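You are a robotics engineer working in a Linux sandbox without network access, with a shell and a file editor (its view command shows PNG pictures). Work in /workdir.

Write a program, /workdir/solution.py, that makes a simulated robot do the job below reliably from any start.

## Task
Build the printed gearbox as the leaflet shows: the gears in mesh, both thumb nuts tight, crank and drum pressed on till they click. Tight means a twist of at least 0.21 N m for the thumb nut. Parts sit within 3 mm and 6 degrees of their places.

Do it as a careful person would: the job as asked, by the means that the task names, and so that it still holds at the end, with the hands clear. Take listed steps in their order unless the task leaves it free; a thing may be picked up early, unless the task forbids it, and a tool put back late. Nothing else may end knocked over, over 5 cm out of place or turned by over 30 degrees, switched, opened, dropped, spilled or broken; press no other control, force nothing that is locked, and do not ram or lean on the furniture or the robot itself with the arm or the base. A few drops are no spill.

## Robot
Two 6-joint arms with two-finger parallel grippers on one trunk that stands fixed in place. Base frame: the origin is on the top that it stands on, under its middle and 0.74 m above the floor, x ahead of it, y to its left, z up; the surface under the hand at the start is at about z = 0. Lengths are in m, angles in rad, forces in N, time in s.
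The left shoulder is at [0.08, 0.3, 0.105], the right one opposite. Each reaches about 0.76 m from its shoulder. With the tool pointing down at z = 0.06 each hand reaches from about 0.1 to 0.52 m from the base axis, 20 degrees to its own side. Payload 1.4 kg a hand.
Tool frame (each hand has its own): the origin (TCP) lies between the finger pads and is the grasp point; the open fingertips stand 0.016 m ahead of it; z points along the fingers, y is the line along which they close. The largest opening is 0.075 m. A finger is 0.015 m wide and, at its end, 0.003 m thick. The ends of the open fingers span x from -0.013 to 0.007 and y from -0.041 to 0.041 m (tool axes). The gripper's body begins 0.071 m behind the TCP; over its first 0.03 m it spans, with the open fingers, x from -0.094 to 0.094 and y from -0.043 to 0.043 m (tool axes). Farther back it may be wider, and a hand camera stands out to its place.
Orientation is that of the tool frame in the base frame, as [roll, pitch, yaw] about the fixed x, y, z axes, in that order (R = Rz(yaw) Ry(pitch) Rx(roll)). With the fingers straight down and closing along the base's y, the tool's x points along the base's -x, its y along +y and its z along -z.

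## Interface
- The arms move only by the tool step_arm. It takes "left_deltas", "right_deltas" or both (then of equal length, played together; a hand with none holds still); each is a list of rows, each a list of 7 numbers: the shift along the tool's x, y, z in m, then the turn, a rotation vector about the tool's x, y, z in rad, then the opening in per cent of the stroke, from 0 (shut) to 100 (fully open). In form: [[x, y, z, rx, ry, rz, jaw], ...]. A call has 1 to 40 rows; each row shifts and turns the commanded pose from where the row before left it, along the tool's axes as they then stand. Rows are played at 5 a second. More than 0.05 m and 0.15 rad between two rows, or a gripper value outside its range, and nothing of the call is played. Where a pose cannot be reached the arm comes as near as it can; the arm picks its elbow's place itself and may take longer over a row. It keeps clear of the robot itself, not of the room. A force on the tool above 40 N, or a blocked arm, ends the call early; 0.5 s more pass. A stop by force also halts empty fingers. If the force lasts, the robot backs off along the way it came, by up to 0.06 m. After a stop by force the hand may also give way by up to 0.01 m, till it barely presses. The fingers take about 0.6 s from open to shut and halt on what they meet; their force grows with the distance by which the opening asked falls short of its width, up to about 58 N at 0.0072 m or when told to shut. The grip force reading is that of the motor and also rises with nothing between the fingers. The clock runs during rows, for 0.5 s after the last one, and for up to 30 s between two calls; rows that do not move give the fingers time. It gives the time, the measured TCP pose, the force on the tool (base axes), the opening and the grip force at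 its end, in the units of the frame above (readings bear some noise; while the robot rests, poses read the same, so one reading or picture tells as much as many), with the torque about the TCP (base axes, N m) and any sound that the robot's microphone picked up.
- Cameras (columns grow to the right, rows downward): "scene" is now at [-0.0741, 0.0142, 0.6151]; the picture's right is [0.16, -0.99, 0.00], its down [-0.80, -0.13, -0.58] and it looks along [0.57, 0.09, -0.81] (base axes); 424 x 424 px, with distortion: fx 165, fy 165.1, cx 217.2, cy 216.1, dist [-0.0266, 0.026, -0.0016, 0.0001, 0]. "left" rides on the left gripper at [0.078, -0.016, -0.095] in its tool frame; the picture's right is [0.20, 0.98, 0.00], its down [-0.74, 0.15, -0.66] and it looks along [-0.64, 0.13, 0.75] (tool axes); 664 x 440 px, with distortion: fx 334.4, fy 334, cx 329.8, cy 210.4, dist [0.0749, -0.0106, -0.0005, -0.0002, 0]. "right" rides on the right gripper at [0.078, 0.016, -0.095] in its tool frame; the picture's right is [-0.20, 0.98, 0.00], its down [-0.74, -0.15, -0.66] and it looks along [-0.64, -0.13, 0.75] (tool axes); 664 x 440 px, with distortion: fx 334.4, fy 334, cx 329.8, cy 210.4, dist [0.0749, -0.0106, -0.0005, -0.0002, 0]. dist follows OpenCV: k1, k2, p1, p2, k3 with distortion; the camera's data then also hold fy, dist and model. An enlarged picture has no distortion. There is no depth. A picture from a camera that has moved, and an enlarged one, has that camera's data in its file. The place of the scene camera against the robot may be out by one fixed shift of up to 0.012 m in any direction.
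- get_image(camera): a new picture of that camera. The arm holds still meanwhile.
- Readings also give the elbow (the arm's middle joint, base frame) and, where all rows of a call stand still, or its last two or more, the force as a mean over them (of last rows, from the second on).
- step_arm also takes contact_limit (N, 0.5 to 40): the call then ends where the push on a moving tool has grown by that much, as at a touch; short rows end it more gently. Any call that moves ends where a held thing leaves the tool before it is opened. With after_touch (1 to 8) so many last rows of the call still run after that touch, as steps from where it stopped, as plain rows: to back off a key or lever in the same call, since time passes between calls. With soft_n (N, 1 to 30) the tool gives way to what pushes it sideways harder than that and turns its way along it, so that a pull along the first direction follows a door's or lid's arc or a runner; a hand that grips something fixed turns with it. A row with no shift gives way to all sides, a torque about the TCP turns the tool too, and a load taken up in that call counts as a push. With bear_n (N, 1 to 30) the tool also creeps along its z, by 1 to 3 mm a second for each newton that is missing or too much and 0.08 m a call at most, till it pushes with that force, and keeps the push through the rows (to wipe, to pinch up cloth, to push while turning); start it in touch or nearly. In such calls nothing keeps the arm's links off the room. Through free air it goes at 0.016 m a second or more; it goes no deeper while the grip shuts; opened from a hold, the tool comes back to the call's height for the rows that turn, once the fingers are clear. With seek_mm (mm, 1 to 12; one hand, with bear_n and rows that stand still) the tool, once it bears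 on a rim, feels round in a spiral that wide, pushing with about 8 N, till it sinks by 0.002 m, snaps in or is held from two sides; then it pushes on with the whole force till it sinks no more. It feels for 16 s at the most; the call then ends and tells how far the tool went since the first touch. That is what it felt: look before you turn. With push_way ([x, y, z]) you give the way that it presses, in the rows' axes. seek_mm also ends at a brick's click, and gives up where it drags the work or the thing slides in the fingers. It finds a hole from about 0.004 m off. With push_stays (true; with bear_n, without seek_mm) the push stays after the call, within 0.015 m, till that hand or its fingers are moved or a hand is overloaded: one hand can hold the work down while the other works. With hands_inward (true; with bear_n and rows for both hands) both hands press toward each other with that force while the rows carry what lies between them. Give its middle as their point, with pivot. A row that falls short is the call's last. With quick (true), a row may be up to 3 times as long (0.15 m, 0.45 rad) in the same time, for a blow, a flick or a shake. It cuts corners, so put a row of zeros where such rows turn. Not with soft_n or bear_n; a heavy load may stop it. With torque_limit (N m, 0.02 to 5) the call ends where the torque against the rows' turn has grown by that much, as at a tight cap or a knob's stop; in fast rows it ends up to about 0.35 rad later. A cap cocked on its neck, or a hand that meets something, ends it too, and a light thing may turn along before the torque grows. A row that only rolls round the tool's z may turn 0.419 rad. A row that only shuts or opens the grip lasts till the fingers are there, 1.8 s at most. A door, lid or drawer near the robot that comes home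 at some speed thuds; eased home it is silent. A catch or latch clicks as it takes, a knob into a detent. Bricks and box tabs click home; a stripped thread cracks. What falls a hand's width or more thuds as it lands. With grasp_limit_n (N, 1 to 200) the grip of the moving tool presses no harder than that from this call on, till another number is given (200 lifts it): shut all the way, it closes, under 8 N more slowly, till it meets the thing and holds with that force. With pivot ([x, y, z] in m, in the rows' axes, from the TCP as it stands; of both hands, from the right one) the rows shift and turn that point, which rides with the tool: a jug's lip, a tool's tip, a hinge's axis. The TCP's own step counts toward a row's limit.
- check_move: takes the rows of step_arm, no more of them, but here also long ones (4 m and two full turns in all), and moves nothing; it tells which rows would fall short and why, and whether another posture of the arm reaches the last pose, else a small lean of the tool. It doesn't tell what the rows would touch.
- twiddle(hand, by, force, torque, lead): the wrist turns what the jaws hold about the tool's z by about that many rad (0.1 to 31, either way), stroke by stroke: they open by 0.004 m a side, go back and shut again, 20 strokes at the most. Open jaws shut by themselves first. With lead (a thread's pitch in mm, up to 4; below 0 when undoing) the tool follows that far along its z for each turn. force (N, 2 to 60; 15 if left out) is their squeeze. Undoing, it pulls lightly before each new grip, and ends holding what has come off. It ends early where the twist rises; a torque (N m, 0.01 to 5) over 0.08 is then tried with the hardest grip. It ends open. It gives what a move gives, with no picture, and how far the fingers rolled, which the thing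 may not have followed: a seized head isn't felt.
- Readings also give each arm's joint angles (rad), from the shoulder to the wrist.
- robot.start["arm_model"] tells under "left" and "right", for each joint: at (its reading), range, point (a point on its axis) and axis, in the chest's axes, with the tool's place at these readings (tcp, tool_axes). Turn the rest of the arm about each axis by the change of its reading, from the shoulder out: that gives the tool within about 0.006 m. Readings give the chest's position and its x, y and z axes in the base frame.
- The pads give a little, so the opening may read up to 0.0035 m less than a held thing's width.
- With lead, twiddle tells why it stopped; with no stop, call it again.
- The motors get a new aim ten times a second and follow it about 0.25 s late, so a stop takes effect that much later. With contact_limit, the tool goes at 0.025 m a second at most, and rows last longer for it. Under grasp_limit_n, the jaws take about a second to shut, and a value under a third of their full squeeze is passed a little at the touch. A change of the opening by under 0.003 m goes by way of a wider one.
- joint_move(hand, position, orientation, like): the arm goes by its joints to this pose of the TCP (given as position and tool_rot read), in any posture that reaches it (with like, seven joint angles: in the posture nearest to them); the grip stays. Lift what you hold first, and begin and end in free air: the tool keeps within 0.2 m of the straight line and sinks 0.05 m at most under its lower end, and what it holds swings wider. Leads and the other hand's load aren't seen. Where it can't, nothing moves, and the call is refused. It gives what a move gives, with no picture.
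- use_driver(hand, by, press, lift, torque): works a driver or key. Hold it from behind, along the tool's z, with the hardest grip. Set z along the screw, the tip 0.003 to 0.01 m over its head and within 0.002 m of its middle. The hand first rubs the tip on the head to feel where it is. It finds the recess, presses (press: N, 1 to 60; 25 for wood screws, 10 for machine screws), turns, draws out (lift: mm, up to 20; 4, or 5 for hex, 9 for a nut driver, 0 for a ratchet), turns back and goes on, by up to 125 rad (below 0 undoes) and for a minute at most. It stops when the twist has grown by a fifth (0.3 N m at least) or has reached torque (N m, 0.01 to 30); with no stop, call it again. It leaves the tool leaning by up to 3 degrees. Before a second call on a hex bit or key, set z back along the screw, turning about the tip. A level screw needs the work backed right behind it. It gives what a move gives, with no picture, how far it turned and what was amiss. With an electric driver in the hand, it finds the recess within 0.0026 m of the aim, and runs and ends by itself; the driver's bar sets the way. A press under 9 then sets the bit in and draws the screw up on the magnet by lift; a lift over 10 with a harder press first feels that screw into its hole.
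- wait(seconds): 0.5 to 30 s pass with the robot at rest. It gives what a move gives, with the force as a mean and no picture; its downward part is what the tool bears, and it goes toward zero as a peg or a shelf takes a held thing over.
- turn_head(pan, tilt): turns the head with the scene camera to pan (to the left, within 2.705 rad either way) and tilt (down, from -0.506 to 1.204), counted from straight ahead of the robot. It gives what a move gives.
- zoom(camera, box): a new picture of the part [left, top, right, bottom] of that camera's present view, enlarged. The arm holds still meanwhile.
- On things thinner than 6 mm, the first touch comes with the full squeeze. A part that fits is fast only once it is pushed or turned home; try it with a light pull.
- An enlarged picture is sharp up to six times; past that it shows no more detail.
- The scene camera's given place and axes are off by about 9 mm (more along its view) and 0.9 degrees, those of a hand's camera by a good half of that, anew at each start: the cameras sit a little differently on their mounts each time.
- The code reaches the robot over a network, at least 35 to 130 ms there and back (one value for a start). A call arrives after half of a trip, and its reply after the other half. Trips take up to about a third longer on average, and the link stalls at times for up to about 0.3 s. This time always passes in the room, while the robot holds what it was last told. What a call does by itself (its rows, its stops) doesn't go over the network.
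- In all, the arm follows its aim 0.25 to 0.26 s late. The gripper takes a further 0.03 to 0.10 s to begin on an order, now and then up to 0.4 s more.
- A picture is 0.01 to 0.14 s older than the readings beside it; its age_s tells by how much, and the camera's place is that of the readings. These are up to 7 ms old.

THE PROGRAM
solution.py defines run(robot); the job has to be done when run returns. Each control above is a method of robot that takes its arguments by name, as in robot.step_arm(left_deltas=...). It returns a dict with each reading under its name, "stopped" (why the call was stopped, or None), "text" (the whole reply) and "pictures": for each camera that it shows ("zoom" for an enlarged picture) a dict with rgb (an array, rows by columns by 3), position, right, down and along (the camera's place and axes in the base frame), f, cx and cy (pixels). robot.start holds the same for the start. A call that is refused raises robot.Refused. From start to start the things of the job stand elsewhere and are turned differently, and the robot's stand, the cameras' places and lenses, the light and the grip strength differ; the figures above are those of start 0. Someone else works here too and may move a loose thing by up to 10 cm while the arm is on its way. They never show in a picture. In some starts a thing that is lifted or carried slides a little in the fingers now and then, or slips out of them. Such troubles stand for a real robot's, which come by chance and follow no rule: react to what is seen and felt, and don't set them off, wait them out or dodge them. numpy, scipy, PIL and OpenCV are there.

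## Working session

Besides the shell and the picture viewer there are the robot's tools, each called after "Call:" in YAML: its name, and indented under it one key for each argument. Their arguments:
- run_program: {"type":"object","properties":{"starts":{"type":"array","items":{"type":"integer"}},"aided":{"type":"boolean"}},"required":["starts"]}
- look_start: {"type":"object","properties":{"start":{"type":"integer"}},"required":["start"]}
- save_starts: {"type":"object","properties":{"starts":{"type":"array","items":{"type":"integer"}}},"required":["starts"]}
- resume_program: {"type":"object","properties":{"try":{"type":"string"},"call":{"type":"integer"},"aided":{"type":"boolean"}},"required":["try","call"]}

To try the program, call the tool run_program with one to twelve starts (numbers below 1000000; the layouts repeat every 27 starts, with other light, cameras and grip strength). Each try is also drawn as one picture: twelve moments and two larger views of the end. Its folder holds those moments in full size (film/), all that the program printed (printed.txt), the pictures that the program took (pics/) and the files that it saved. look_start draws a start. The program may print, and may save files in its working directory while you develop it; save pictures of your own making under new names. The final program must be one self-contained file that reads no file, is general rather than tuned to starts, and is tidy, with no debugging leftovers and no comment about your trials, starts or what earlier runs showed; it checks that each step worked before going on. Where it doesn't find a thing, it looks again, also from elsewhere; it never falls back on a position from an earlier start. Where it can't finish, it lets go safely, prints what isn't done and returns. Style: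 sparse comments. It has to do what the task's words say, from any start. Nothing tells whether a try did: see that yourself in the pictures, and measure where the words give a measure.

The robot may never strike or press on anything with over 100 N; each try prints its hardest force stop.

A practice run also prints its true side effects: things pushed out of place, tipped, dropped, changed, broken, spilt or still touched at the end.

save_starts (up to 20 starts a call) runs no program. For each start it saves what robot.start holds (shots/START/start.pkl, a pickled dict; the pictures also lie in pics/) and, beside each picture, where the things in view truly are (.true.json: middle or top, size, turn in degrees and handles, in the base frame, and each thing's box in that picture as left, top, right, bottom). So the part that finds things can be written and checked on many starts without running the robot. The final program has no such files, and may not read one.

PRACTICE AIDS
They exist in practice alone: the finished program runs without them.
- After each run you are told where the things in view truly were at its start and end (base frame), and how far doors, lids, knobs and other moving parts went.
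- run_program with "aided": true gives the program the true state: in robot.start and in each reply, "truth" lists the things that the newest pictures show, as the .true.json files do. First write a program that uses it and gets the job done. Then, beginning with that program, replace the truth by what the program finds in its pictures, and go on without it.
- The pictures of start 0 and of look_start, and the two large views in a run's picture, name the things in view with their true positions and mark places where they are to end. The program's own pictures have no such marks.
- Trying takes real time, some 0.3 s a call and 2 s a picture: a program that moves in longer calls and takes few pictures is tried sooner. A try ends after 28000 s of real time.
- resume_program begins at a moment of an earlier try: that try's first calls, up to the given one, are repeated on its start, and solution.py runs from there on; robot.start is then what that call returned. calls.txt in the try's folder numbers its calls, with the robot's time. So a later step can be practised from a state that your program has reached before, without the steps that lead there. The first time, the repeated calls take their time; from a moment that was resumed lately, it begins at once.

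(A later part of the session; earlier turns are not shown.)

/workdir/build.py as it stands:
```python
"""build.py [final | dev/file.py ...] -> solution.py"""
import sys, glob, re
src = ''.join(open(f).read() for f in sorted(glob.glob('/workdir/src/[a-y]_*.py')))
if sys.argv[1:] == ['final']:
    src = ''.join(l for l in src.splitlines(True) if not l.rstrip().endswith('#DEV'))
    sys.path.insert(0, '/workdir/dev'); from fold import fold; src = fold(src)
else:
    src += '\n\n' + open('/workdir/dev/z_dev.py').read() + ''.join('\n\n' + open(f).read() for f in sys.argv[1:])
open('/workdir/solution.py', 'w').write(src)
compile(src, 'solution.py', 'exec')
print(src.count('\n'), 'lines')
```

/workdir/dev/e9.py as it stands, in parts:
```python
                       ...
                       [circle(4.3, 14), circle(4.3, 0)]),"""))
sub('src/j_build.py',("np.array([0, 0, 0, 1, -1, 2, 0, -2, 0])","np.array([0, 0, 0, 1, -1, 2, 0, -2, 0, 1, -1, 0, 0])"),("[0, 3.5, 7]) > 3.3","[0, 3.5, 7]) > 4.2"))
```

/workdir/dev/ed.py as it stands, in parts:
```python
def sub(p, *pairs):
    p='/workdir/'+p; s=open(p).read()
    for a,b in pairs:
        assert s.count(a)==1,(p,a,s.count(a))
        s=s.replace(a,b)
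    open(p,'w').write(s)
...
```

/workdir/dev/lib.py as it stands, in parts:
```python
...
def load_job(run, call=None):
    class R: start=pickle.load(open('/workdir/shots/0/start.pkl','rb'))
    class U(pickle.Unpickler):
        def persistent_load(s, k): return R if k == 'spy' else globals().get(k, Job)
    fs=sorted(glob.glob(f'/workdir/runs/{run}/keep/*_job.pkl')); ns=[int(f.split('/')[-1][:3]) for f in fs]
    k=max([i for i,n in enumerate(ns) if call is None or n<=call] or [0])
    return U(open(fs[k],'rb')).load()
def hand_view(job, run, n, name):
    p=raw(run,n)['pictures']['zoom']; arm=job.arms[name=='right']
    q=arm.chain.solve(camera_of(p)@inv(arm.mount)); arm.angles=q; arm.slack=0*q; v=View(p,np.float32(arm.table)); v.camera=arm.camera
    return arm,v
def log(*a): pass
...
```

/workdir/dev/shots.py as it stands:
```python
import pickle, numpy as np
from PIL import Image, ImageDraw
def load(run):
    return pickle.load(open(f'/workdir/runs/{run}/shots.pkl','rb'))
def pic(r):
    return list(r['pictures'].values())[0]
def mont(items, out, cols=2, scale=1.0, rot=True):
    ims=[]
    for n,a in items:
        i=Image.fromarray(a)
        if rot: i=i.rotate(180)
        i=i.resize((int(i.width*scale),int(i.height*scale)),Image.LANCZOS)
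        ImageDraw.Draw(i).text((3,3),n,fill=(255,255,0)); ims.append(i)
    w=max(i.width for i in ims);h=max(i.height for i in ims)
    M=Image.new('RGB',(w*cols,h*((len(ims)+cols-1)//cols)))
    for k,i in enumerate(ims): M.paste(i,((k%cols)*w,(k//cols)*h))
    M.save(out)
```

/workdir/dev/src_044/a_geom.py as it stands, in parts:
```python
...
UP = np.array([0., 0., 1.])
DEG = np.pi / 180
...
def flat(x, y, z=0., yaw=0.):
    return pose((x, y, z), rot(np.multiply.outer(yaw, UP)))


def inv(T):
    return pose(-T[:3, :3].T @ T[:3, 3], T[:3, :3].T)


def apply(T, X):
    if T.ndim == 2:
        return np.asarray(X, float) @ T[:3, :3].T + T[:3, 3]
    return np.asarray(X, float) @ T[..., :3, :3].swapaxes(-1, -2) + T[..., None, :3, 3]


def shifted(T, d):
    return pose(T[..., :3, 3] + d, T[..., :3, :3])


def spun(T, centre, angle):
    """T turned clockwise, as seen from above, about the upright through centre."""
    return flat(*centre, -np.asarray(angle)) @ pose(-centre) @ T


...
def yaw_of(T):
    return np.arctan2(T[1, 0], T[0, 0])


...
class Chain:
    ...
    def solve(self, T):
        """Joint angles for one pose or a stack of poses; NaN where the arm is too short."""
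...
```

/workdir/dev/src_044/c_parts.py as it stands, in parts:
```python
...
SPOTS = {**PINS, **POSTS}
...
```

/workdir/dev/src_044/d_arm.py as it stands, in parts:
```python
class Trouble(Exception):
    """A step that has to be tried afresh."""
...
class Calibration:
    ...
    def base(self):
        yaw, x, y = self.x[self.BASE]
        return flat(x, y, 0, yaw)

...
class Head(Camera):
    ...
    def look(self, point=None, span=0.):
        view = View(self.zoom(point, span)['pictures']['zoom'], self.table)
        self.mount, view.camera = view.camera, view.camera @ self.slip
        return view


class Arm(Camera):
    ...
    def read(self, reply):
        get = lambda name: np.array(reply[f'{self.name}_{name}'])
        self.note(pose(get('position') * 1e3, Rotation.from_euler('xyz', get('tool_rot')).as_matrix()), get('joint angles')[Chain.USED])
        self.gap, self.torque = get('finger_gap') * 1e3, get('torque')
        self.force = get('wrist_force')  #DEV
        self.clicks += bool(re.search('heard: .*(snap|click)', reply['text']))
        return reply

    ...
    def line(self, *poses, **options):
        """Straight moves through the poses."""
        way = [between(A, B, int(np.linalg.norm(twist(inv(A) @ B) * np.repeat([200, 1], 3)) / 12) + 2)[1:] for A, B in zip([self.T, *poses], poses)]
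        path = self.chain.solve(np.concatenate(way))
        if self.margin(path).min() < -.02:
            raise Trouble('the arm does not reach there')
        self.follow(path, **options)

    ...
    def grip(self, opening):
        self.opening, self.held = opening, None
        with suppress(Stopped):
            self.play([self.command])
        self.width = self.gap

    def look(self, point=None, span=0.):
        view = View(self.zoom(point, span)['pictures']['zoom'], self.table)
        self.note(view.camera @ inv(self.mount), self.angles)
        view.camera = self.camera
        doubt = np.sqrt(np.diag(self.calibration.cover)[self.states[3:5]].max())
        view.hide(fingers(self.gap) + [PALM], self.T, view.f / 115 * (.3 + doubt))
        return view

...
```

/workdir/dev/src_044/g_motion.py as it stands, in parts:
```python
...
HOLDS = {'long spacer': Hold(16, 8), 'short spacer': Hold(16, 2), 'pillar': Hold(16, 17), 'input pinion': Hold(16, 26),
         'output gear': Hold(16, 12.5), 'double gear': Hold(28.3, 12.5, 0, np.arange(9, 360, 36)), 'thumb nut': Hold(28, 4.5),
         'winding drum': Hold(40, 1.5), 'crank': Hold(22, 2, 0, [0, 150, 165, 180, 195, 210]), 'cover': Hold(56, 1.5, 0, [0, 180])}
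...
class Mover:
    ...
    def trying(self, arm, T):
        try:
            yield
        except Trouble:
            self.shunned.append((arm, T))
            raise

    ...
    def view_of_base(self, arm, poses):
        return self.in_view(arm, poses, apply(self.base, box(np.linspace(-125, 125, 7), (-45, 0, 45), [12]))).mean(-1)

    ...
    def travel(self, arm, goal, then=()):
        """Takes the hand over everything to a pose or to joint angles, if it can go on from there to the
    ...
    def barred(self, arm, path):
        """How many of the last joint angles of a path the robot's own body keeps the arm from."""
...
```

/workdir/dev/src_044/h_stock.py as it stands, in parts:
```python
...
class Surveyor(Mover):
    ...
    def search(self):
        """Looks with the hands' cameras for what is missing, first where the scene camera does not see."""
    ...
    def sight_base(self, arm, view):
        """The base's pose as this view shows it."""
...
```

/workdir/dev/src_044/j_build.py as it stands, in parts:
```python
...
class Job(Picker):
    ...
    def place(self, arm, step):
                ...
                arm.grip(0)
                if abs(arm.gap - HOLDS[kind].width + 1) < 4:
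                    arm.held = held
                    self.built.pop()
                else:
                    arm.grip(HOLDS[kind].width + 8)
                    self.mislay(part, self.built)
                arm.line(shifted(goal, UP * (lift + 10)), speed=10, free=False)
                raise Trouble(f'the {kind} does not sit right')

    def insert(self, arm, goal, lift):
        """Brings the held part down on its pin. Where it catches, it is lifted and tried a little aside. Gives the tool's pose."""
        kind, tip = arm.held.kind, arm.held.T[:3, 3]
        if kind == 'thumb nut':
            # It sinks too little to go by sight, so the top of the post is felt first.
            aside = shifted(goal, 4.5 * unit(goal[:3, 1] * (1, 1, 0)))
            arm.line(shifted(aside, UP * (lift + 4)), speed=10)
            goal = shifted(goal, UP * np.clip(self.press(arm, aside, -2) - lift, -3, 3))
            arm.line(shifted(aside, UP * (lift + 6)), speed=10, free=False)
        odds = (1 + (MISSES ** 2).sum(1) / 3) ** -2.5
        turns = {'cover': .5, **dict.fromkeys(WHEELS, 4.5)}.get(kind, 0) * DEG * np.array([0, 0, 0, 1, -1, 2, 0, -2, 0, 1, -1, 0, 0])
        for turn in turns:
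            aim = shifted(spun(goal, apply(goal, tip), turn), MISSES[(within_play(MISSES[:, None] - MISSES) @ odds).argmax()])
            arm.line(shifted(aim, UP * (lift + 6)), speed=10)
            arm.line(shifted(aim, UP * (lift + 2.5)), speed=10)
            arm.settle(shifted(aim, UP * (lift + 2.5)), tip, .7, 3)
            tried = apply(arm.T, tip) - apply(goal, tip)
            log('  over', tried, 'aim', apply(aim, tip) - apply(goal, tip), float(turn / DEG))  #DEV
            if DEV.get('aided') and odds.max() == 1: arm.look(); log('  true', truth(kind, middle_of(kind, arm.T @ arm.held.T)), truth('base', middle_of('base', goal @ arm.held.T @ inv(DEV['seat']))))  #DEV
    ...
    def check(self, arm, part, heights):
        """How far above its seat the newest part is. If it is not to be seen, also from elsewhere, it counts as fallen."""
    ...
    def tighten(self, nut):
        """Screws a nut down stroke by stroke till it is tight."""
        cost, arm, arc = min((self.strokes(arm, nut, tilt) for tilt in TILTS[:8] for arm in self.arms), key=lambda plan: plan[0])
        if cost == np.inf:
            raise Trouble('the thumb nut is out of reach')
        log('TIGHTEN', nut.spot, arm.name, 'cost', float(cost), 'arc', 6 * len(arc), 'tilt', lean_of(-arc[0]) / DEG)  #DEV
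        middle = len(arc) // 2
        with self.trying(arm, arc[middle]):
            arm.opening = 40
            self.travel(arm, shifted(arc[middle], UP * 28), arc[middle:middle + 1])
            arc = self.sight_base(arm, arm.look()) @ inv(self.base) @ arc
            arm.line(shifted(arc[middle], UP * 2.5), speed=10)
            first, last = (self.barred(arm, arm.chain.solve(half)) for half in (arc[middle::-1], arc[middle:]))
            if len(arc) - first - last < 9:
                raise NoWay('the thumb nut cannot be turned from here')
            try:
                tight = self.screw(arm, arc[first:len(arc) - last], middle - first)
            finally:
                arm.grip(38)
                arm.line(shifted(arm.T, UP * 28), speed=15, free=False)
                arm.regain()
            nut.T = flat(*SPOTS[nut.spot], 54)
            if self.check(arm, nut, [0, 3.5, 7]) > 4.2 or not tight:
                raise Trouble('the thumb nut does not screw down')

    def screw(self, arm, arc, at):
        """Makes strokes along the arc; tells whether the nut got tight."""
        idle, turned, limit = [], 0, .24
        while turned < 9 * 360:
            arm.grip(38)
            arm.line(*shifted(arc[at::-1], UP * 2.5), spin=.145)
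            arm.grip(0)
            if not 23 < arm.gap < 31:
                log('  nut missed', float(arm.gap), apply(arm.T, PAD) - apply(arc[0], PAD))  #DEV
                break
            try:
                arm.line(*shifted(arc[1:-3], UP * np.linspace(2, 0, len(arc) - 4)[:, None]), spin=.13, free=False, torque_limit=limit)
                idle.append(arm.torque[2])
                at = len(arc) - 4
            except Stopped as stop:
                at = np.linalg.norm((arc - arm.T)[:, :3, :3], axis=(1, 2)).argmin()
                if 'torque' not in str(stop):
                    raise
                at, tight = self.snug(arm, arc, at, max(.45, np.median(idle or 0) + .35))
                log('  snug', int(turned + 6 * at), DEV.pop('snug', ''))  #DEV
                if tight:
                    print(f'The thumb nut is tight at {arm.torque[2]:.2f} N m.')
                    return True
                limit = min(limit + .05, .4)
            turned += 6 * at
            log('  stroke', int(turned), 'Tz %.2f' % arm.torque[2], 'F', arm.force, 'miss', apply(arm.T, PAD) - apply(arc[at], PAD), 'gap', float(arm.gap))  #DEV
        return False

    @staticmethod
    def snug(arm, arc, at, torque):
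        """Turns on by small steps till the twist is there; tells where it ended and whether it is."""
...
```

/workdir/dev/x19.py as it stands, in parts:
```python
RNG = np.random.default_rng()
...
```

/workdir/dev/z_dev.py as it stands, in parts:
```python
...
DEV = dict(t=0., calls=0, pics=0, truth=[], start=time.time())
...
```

View /workdir/pics/a.png

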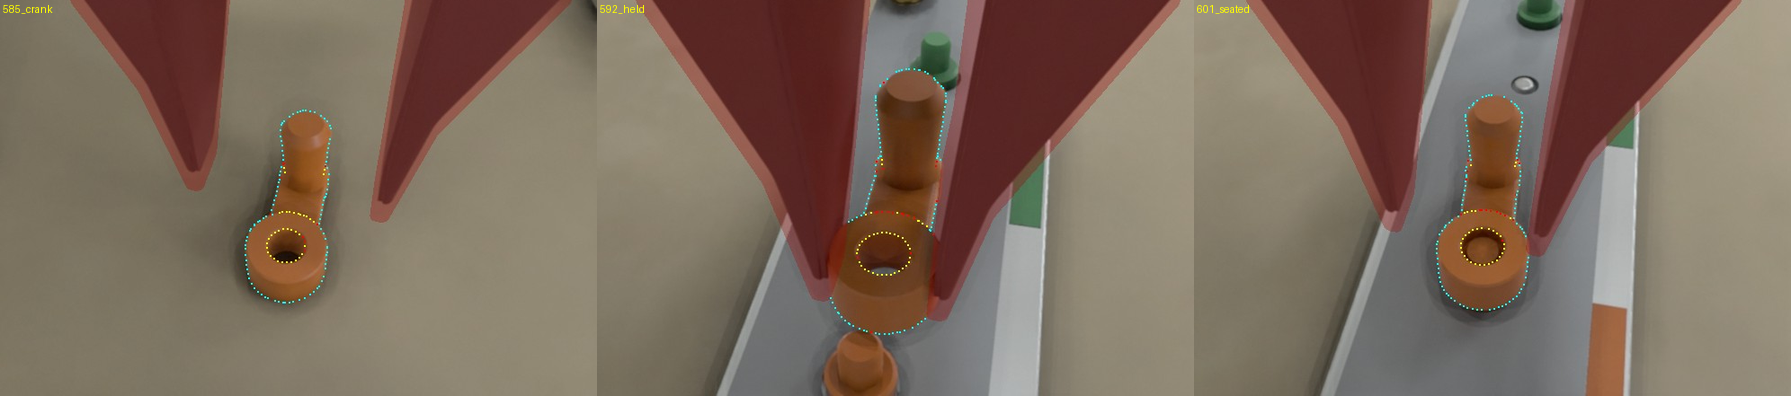

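```bash
cd /workdir; ls start0 start0/pics shots | head -30; f=$(ls shots/*/pics/*scene*.true.json | head -1); python3 -c "
import json,sys
d=json.load(open('$f'))
print(type(d), len(d))
for t in (d if isinstance(d,list) else d.get('things',d)): print(t)
" | cut -c1-300 | head -30
```

```text
shots:
0
1
10
11
12
13
14
15
16
2
3
4
5
6
7
8
9

start0:
pics

start0/pics:
000_left.json
000_left.png
000_right.json
000_right.png
000_scene.json
000_scene.png
<class 'dict'> 2
{'name': 'gearbox base', 'centre': [0.308, 0.067, 0.033], 'size': [0.25, 0.09, 0.066], 'yaw': -85.0, 'tilt': 0, 'foot_top_z': [0.0, 0.066], 'box': [193, 212, 253, 236]}
{'name': 'pillar', 'centre': [0.174, -0.022, 0.017], 'size': [0.016, 0.016, 0.034], 'yaw': 95.0, 'tilt': 0, 'foot_top_z': [0.0, 0.034], 'box': [238, 252, 244, 259]}
{'name': 'pillar', 'centre': [0.492, -0.255, 0.017], 'size': [0.016, 0.016, 0.034], 'yaw': 125.0, 'tilt': 0, 'foot_top_z': [0.0, 0.034], 'box': [294, 196, 300, 203]}
{'name': 'pillar', 'centre': [0.276, -0.111, 0.017], 'size': [0.016, 0.016, 0.034], 'yaw': -2.0, 'tilt': 0, 'foot_top_z': [0.0, 0.034], 'box': [263, 232, 269, 239]}
{'name': 'pillar', 'centre': [0.343, -0.207, 0.017], 'size': [0.016, 0.016, 0.034], 'yaw': 146.0, 'tilt': 0, 'foot_top_z': [0.0, 0.034], 'box': [286, 221, 292, 228]}
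{'name': 'short spacer', 'centre': [0.208, -0.254, 0.006], 'size': [0.016, 0.016, 0.011], 'yaw': 43.0, 'tilt': 0, 'foot_top_z': [0.0, 0.011], 'box': [300, 256, 306, 261]}
{'name': 'long spacer', 'centre': [0.387, -0.148, 0.011], 'size': [0.016, 0.016, 0.022], 'yaw': 50.0, 'tilt': 0, 'foot_top_z': [0.0, 0.022], 'box': [272, 213, 277, 219]}
{'name': 'double gear', 'centre': [0.205, 0.237, 0.011], 'size': [0.054, 0.054, 0.022], 'yaw': -8.0, 'tilt': 0, 'foot_top_z': [0.0, 0.022], 'box': [171, 233, 185, 246]}
{'name': 'double gear', 'centre': [0.098, 0.067, 0.011], 'size': [0.054, 0.054, 0.022], 'yaw': 64.0, 'tilt': 0, 'foot_top_z': [0.0, 0.022], 'box': [207, 265, 222, 281]}
{'name': 'output gear', 'centre': [0.227, 0.329, 0.017], 'size': [0.054, 0.054, 0.034], 'yaw': -158.0, 'tilt': 0, 'foot_top_z': [0.0, 0.034], 'box': [152, 225, 166, 237]}
{'name': 'gearbox cover', 'centre': [0.43, 0.08, 0.004], 'size': [0.236, 0.056, 0.008], 'yaw': 81.0, 'tilt': 0, 'foot_top_z': [0.0, 0.008], 'box': [199, 191, 250, 214]}
{'name': 'thumb nut', 'centre': [0.568, -0.228, 0.007], 'size': [0.028, 0.028, 0.014], 'yaw': 61.0, 'tilt': 0, 'foot_top_z': [0.0, 0.014], 'box': [287, 186, 293, 192]}
{'name': 'thumb nut', 'centre': [0.523, -0.107, 0.007], 'size': [0.028, 0.028, 0.014], 'yaw': -130.0, 'tilt': 0, 'foot_top_z': [0.0, 0.014], 'box': [262, 190, 268, 195]}
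{'name': 'crank', 'centre': [0.281, 0.263, 0.015], 'size': [0.046, 0.022, 0.03], 'yaw': 4.0, 'tilt': 0, 'foot_top_z': [0.0, 0.03], 'box': [175, 215, 180, 228]}
{'name': 'winding drum', 'centre': [0.414, 0.249, 0.009], 'size': [0.04, 0.04, 0.018], 'yaw': 68.0, 'tilt': 0, 'foot_top_z': [0.0, 0.018], 'box': [184, 196, 193, 204]}
{'name': 'burnt hot end', 'centre': [0.435, -0.365, 0.007], 'size': [0.03, 0.079, 0.014], 'yaw': -90.0, 'tilt': 0, 'foot_top_z': [0.0, 0.014], 'box': [317, 206, 327, 221]}
```

View /workdir/runs/044_start113/film.png

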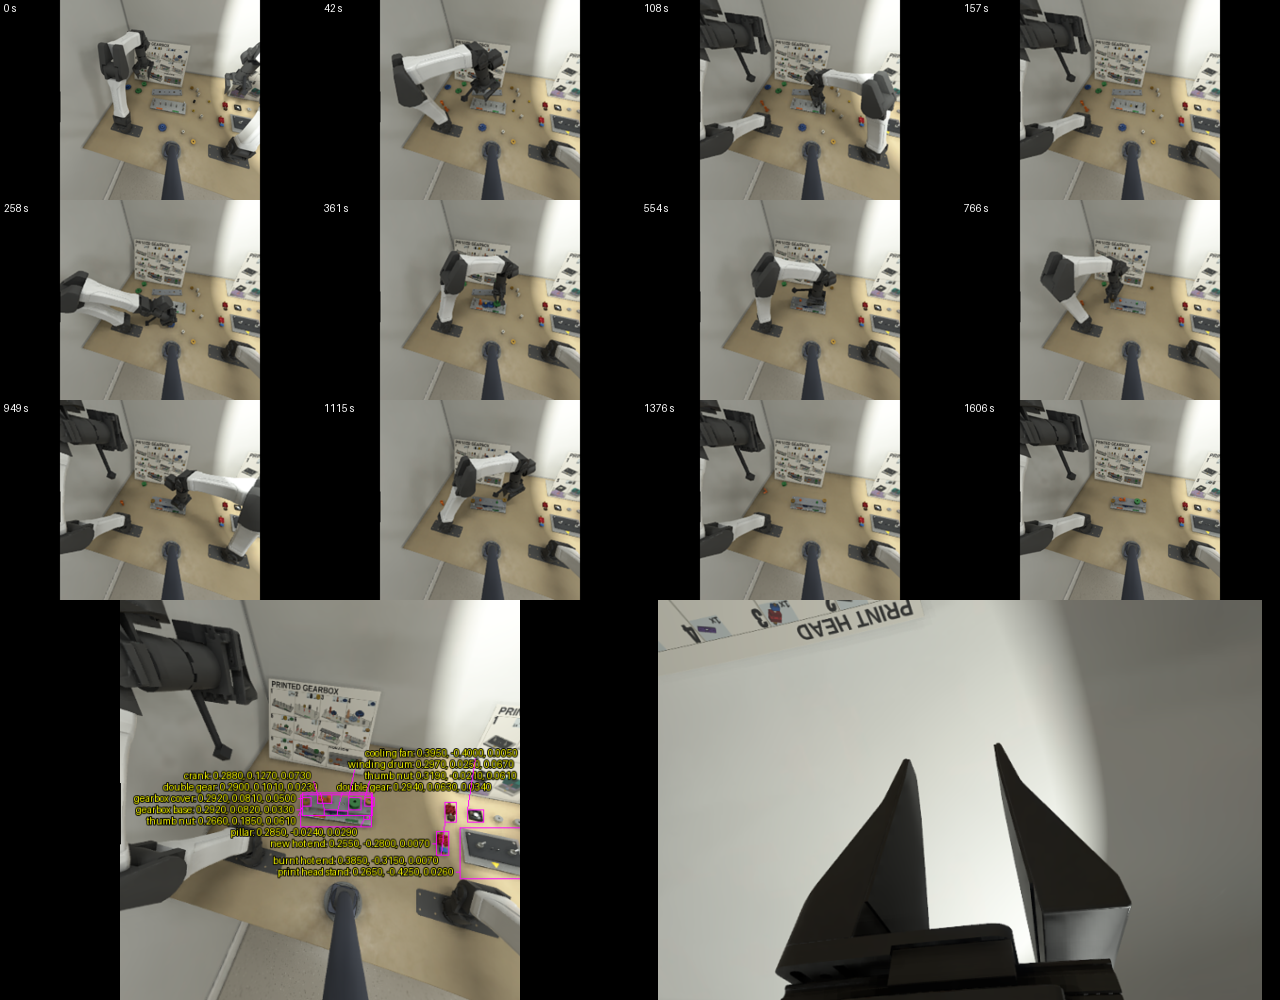

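```bash
cd /workdir; cat dev/x20.py; cat dev/x19.py; cat dev/lib.py | head -40; sed -n 1,30p dev/t20.py
```

```text
ALL = list(STEPS)
class Job(Job):
    def driver(self): return Part('input pinion', np.eye(4))
    def sight_seated(self, arm, part, base, heights):
        return super().sight_seated(arm, part, base, heights) if part in self.built else None
def run(robot):
    robot = Spy(robot)
    job = Job(robot); DEV['job'], DEV['aided'] = job, bool(DEV['truth'])
    job.persist(job.begin)
    STEPS[:] = [ALL[0], ALL[6], ALL[15], *[s for i, s in enumerate(ALL) if i not in (0, 6, 15)]]
    job.arms[0].clicks = 1
    try:
        for step in STEPS[:2]: job.persist(job.mount, step)
        drum = next(p for p in job.loose if p.kind == 'winding drum')
        arm = None
        def get():
            job.holder() or job.fetch(STEPS[2])
        job.persist(get)
        arm = job.holder(); arm.held = Part('winding drum', turned_over('winding drum', arm.held.T), astray=True)
        log('FLIPPED BELIEF'); keep_job(job)
        job.persist(job.mount, STEPS[2], patience=160)
        print('done')
    except Trouble as trouble:
        print('gave up', trouble)
    with suppress(Trouble): job.persist(job.retire)
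RNG = np.random.default_rng()
class Job(Job):
    drop = None
    def travel(self, arm, goal, then=()):
        if not (arm.held and arm.held.kind == self.drop): return super().travel(arm, goal, then)
        kind = arm.held.kind
        def play(poses, **options):
            del arm.play
            n = max(min(int(RNG.integers(6, 13)), len(poses) - 2), 1)
            rows, arm.command = arm.rows(poses[:n + 2])
            for r in rows[n:]: r[6] = min(100., (arm.gap + 8) / .75)
            arm.read(self.robot.step_arm(**{arm.name + '_deltas': rows}))
            self.drop = None
            log('DROPPED', kind, 'at', pz(arm.T))
            arm.play([arm.command]); arm.play([arm.command])
            raise Stopped('not dropped')
        arm.play = play
        try: return super().travel(arm, goal, then)
        finally: arm.__dict__.pop('play', None)
    chosen = None
    def mount(self, step):
        DEV['collect'] = True
        if self.chosen is None:
            self.chosen = {int(RNG.integers(7, 11)), *map(int, RNG.choice([0, 1, 2, 3, 4, 5, 6, 11, 12, 13, 14, 15], 2, replace=False))}
            log('CHOSEN', [STEPS[i].kind for i in sorted(self.chosen)])
        if STEPS.index(step) in self.chosen:
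            self.chosen.remove(STEPS.index(step)); self.drop = step.kind
        done = super().mount(step)
        if done: log('RECOVERED / mounted', step.kind)
        return done
import os, glob
os.environ['OMP_NUM_THREADS']='1'; os.environ['OPENBLAS_NUM_THREADS']='1'
for _f in sorted(glob.glob('/workdir/src/[a-y]_*.py')): exec(compile(open(_f).read(), _f, 'exec'))
from shots import load, pic, mont
import pickle, time, sys
np.set_printoptions(precision=2, suppress=True, linewidth=200)
RUNS=['007_start1','007_start6','007_start8','008_start3','008_start12','008_start13','008_start16']
def show(view, fits, scale=1, crop=None, gamma=.7):
    im = cv2.resize((255*(view.rgb/255.)**gamma).astype(np.uint8), None, fx=scale, fy=scale, interpolation=cv2.INTER_CUBIC)
    b = cv2.resize(view.blind, im.shape[1::-1]) > 0; im[b] = im[b] * .7 + np.array([50, 0, 0])
    allp=[]
    for f in fits:
        if not hasattr(f, 'X'): continue
        P = view.pixel(apply(f.T, f.X)); allp.append(P)
        for p, m, w, c in zip(P, f.miss, f.weight, f.colour):
            col = (255, 0, 0) if abs(m) > 1.2 or w < .2 else (0, 255, 255) if c >= 0 else (255, 255, 0)
            x, y = np.round((p + .5) * scale - .5).astype(int); im[max(y,0):y + 2, max(x,0):x + 2] = col
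    if crop and allp:
        P = np.vstack(allp) * scale; c = (P.min(0) + P.max(0)) / 2
        im = cv2.getRectSubPix(im, (crop, crop), (float(int(c[0])), float(int(c[1]))))
    return im
def undist(p):
    if 'dist' not in p: return p
    K=np.array([[p['f'],0,p['cx']],[0,p['fy'],p['cy']],[0,0,1]]);K2=K.copy();K2[1,1]=p['f']
    q={k:v for k,v in p.items() if k!='dist'}; q['rgb']=cv2.undistort(p['rgb'],K,np.array(p['dist'],float),None,K2); return q
def raw(run, n):
    r = pickle.load(open(f'/workdir/runs/{run}/raw/{n:03d}.pkl', 'rb')); p = r['pictures']; p['rgb'] = cv2.imdecode(p['rgb'], 1); r['pictures'] = {'zoom': p}; return r
def load_job(run, call=None):
    class R: start=pickle.load(open('/workdir/shots/0/start.pkl','rb'))
    class U(pickle.Unpickler):
        def persistent_load(s, k): return R if k == 'spy' else globals().get(k, Job)
    fs=sorted(glob.glob(f'/workdir/runs/{run}/keep/*_job.pkl')); ns=[int(f.split('/')[-1][:3]) for f in fs]
    k=max([i for i,n in enumerate(ns) if call is None or n<=call] or [0])
    return U(open(fs[k],'rb')).load()
def hand_view(job, run, n, name):
    p=raw(run,n)['pictures']['zoom']; arm=job.arms[name=='right']
    q=arm.chain.solve(camera_of(p)@inv(arm.mount)); arm.angles=q; arm.slack=0*q; v=View(p,np.float32(arm.table)); v.camera=arm.camera
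    return arm,v
def log(*a): pass
def snap(*a): pass
# offline chains of rescue: t20.py seed count
from lib import *
seed,count=map(int,sys.argv[1:3]); rng=np.random.default_rng(seed)
runs=['034_start%d'%s for s in (29,30,32,34,38,39,41,42)]
CASES=[('cover',0),('crank',90),('crank',150),('pillar',90),('output gear',135),('double gear',180),('double gear',90),('thumb nut',180),('thumb nut',90),('input pinion',101),('winding drum',90),('short spacer',90),('long spacer',90)]
if len(sys.argv)>3: CASES=[CASES[int(k)] for k in sys.argv[3:]]
for n in range(count):
    kind,lean=CASES[n%len(CASES)]; run=runs[rng.integers(8)]; job=load_job(run,0); job.room.__dict__.pop('space',0); job.room.discount(np.array([p.middle for p in job.loose])); job.accident=None; job.barren=[]; job.shunned=[]
    for a in job.arms: a.width=0; a.held=None; a.limbs=a.cover_limbs()
    for p in job.loose: p.astray=False
    step=next(s for s in STEPS if s.kind==kind)
    for s in STEPS[:STEPS.index(step)]:
        [job.loose.remove(p) for p in [p for p in job.loose if p.kind==s.kind][:1]]; job.built.append(Part(s.kind,flat(*SPOTS.get(s.spot,(0,0)),s.height),s.spot))
    old=next((p for p in job.loose if p.kind==kind),job.loose[0]); job.loose.remove(old)
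    while True:
        k=rng.random(); xy=(old.middle*k+(1-k)*job.base[:3,3])[:2]+rng.normal(0,45,2)
        T=flat(*xy,0,rng.uniform(0,6.3))@resting(kind,rot((lean*DEG,0,0))@rot(UP*(rng.choice([0,np.pi]) if lean==90 else np.pi/2)))
        if clearance(job.obstacles(job.arms[0]),apply(T,SHAPES[kind].vertices if kind!='cover' else box(np.arange(-118,119,10),(-28,0,28),[4]))[None],0)[0]>0 and job.room.allowed(T[None,:3,3])[0]: break
    part=Part(kind,T,astray=True); out=[]; t=time.time()
    for stage in range(4):
        job.loose.append(part); p=job.plan([part],step,{}); job.loose.remove(part)
        if not p.arm: out.append('NO PICK'); break
        arm=p.arm; out.append('pick %s c%.0f t%d'%(arm.name[0],p.cost,round(p.tilt/DEG)))
        if not part.astray: break
        arm.held=Part(kind,right_way_up(kind,inv(p.way[0])@part.T,-UP),astray=True); arm.gap=p.hold.width
        o=job.rests(arm,step); ow={}
        if not o: out.append('NO ROOM'); break
        c,part,way=min(o,key=lambda o:o[0]+min(job.plan([o[1]],step,ow).cost,40))
        out.append('down c%.0f h%d lean %d t%d (%d,%d)'%(c,underside(kind,way[0]@arm.held.T)+.5,lean_of(way[0]@arm.held.T)/DEG+.5,lean_of(-way[0])/DEG,*part.middle[:2])); arm.held=None
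    print(run[4:],kind,lean,np.round(xy),' | '.join(out),'%.0fs'%(time.time()-t),flush=True)
```

```bash
cd /workdir/dev; cat > t50.py <<'EOF'
from lib import *
import re
rows=[]
for f in sorted(glob.glob('/workdir/runs/044_start*/log.txt')):
    run=f.split('/')[3]; L=open(f).read().split('\n')
    for i,l in enumerate(L):
        if 'TIGHTEN' in l:
            b=next((x for x in L[i+1:i+6] if '  base ' in x),None)
            if not b: continue
            call=int(b[1:b.index(' ')]); name=b.split()[3]
            job=load_job(run,call); arm,v=hand_view(job,run,call,name)
            T=arm.T; spot=' '.join(l.split()[3:5]); seat=job.base@flat(*SPOTS[spot],53.5)
            n=int(re.search(r'arc (\d+)',l)[1])//6
            ring=spun(T,seat[:3,3],(np.arange(n)-n//2)*6*DEG)
            share=job.view_of_base(arm,ring)
            k=(share+np.hanning(n)/3).argmax()
            print(run,name,'n',re.search(r' n (\d+)',b)[1],'view %.2f'%job.view_of_base(arm,T),'best %.2f'%share.max(),'chosen %.2f'%share[k],k,n)
EOF
PYTHONPATH=. python3 t50.py
```

```text
Traceback (most recent call last):
  File "/workdir/dev/t50.py", line 1, in <module>
    from lib import *
  File "/workdir/dev/lib.py", line 3, in <module>
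    for _f in sorted(glob.glob('/workdir/src/[a-y]_*.py')): exec(compile(open(_f).read(), _f, 'exec'))
                                                            ~~~~^^^^^^^^^^^^^^^^^^^^^^^^^^^^^^^^^^^^^^
  File "/workdir/src/a_geom.py", line 8, in <module>
    import cv2
ModuleNotFoundError: No module named 'cv2'
```

```bash
cd /workdir/dev; echo $PYTHONPATH; python3 t50.py
```

```text
044_start112 left n 309 view 0.95 best 1.00 chosen 1.00 21 40
044_start112 right n 214 view 0.76 best 0.95 chosen 0.95 17 40
044_start113 left n 98 view 0.38 best 0.90 chosen 0.90 20 21
044_start113 right n 246 view 0.86 best 1.00 chosen 0.95 18 40
044_start113 left n 49 view 0.19 best 0.90 chosen 0.90 3 39
044_start113 right n 204 view 1.00 best 1.00 chosen 1.00 9 18
044_start114 right n 154 view 0.95 best 1.00 chosen 1.00 18 39
044_start114 left n 93 view 0.38 best 1.00 chosen 0.95 28 39
044_start115 left n 317 view 0.95 best 1.00 chosen 1.00 22 40
044_start115 right n 153 view 0.81 best 1.00 chosen 0.95 16 39
044_start116 left n 225 view 0.67 best 1.00 chosen 1.00 26 40
044_start116 left n 66 view 0.29 best 0.95 chosen 0.95 8 40
044_start117 left n 221 view 0.76 best 1.00 chosen 1.00 26 40
044_start117 right n 229 view 0.95 best 1.00 chosen 0.95 20 40
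044_start118 left n 245 view 0.95 best 1.00 chosen 1.00 21 40
044_start118 right n 274 view 0.81 best 1.00 chosen 0.95 18 40
044_start119 left n 230 view 1.00 best 1.00 chosen 1.00 20 40
044_start119 right n 195 view 0.76 best 1.00 chosen 0.95 15 39
044_start120 left n 98 view 0.33 best 1.00 chosen 1.00 37 40
044_start120 left n 248 view 0.95 best 1.00 chosen 0.95 20 40
044_start121 left n 288 view 0.81 best 0.95 chosen 0.95 21 38
044_start121 left n 44 view 0.29 best 0.95 chosen 0.95 6 40
044_start121 right n 142 view 0.95 best 1.00 chosen 0.95 19 39
044_start122 right n 153 view 0.81 best 1.00 chosen 0.95 18 40
044_start122 left n 216 view 0.95 best 1.00 chosen 1.00 21 40
044_start123 left n 93 view 0.33 best 1.00 chosen 1.00 36 40
044_start123 left n 236 view 0.81 best 1.00 chosen 0.95 18 40
```

```bash
cd /workdir/dev; cat > e10.py <<'EOF'
from ed import *
sub('src/j_build.py',
("""        middle = len(arc) // 2
        with self.trying(arm, arc[middle]):
            arm.opening = 40
            self.travel(arm, shifted(arc[middle], UP * 28), arc[middle:middle + 1])
            arc = self.sight_base(arm, arm.look()) @ inv(self.base) @ arc
            arm.line(shifted(arc[middle], UP * 2.5), speed=10)
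            first, last = (self.barred(arm, arm.chain.solve(half)) for half in (arc[middle::-1], arc[middle:]))
""", """        at = np.argmax((self.view_of_base(arm, shifted(arc, UP * 28)) + .1) * np.hanning(len(arc)) ** .2)
        with self.trying(arm, arc[at]):
            arm.opening = 40
            self.travel(arm, shifted(arc[at], UP * 28), arc[at:at + 1])
            arc = self.sight_base(arm, arm.look()) @ inv(self.base) @ arc
            arm.line(shifted(arc[at], UP * 2.5), speed=10)
            first, last = (self.barred(arm, arm.chain.solve(part)) for part in (arc[at::-1], arc[at:]))
"""),
("arc[first:len(arc) - last], middle - first)", "arc[first:len(arc) - last], at - first)"),
("""            turned += 6 * at
""", """            turned += 6 * at
"""),
("""'gap', float(arm.gap))  #DEV
        return False
""", """'gap', float(arm.gap))  #DEV
            if np.hypot(*(arm.T - arc[at])[:2, 3]) > 8:
                break
        return False
"""),
("""                raise Trouble(f'the {kind} does not sit right')
""", """                raise Trouble(f'the {kind} does not sit right')
            if kind == 'crank':
                self.straighten(arm, part, goal, apply(goal, held.T[:3, 3]))

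    def straighten(self, arm, crank, grasp, hub):
        \"\"\"Turns the crank back if it has swung from where the leaflet shows it.\"\"\"
        for _ in range(2):
            swing = yaw_of(crank.T)
            if abs(swing) > 3 * DEG:
                log('  straighten', float(swing / DEG))  #DEV
                arm.line(*(shifted(spun(grasp, hub, swing), UP * up) for up in (20, 0)), speed=10)
                try:
                    arm.grip(0)
                    arm.line(grasp, speed=6, free=False)
                finally:
                    arm.grip(HOLDS['crank'].width + 12)
                    arm.line(shifted(grasp, UP * 20), speed=15, free=False)
                crank.T = crank.T @ flat(0, 0, 0, -swing)
                self.check(arm, crank, [0])
"""))
EOF
python3 e10.py; cd ..; grep -n "def spun" -A6 src/a_geom.py; grep -n "def shifted" -A5 src/a_geom.py; python3 build.py
```

```text
53:def spun(T, centre, angle):
54-    """T turned clockwise, as seen from above, about the upright through centre."""
55-    return flat(*centre, -np.asarray(angle)) @ pose(-centre) @ T
56-
57-
58-def twist(T):
59-    return np.r_[rotvec(T[:3, :3]), T[:3, 3]]
49:def shifted(T, d):
50-    return pose(T[..., :3, 3] + d, T[..., :3, :3])
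51-
52-
53-def spun(T, centre, angle):
54-    """T turned clockwise, as seen from above, about the upright through centre."""
2296 lines
```

```bash
cd /workdir/dev; cat > e11.py <<'EOF'
from ed import *
sub('src/j_build.py', ("spun(grasp, hub, swing)", "spun(grasp, hub, -swing)"))
EOF
python3 e11.py; cat > x21.py <<'EOF'
class Job(Job):
    def insert(self, arm, goal, lift):
        goal = super().insert(arm, goal, lift)
        if arm.held.kind == 'crank':
            swing = RNG.choice([-9, -6, 6, 9]); log('SWUNG', -swing)
            arm.line(spun(goal, apply(goal, arm.held.T[:3, 3]), swing * DEG), speed=6, free=False)
        return goal
EOF
cd ..; python3 build.py dev/x19.py dev/x21.py
```

```text
2337 lines
```

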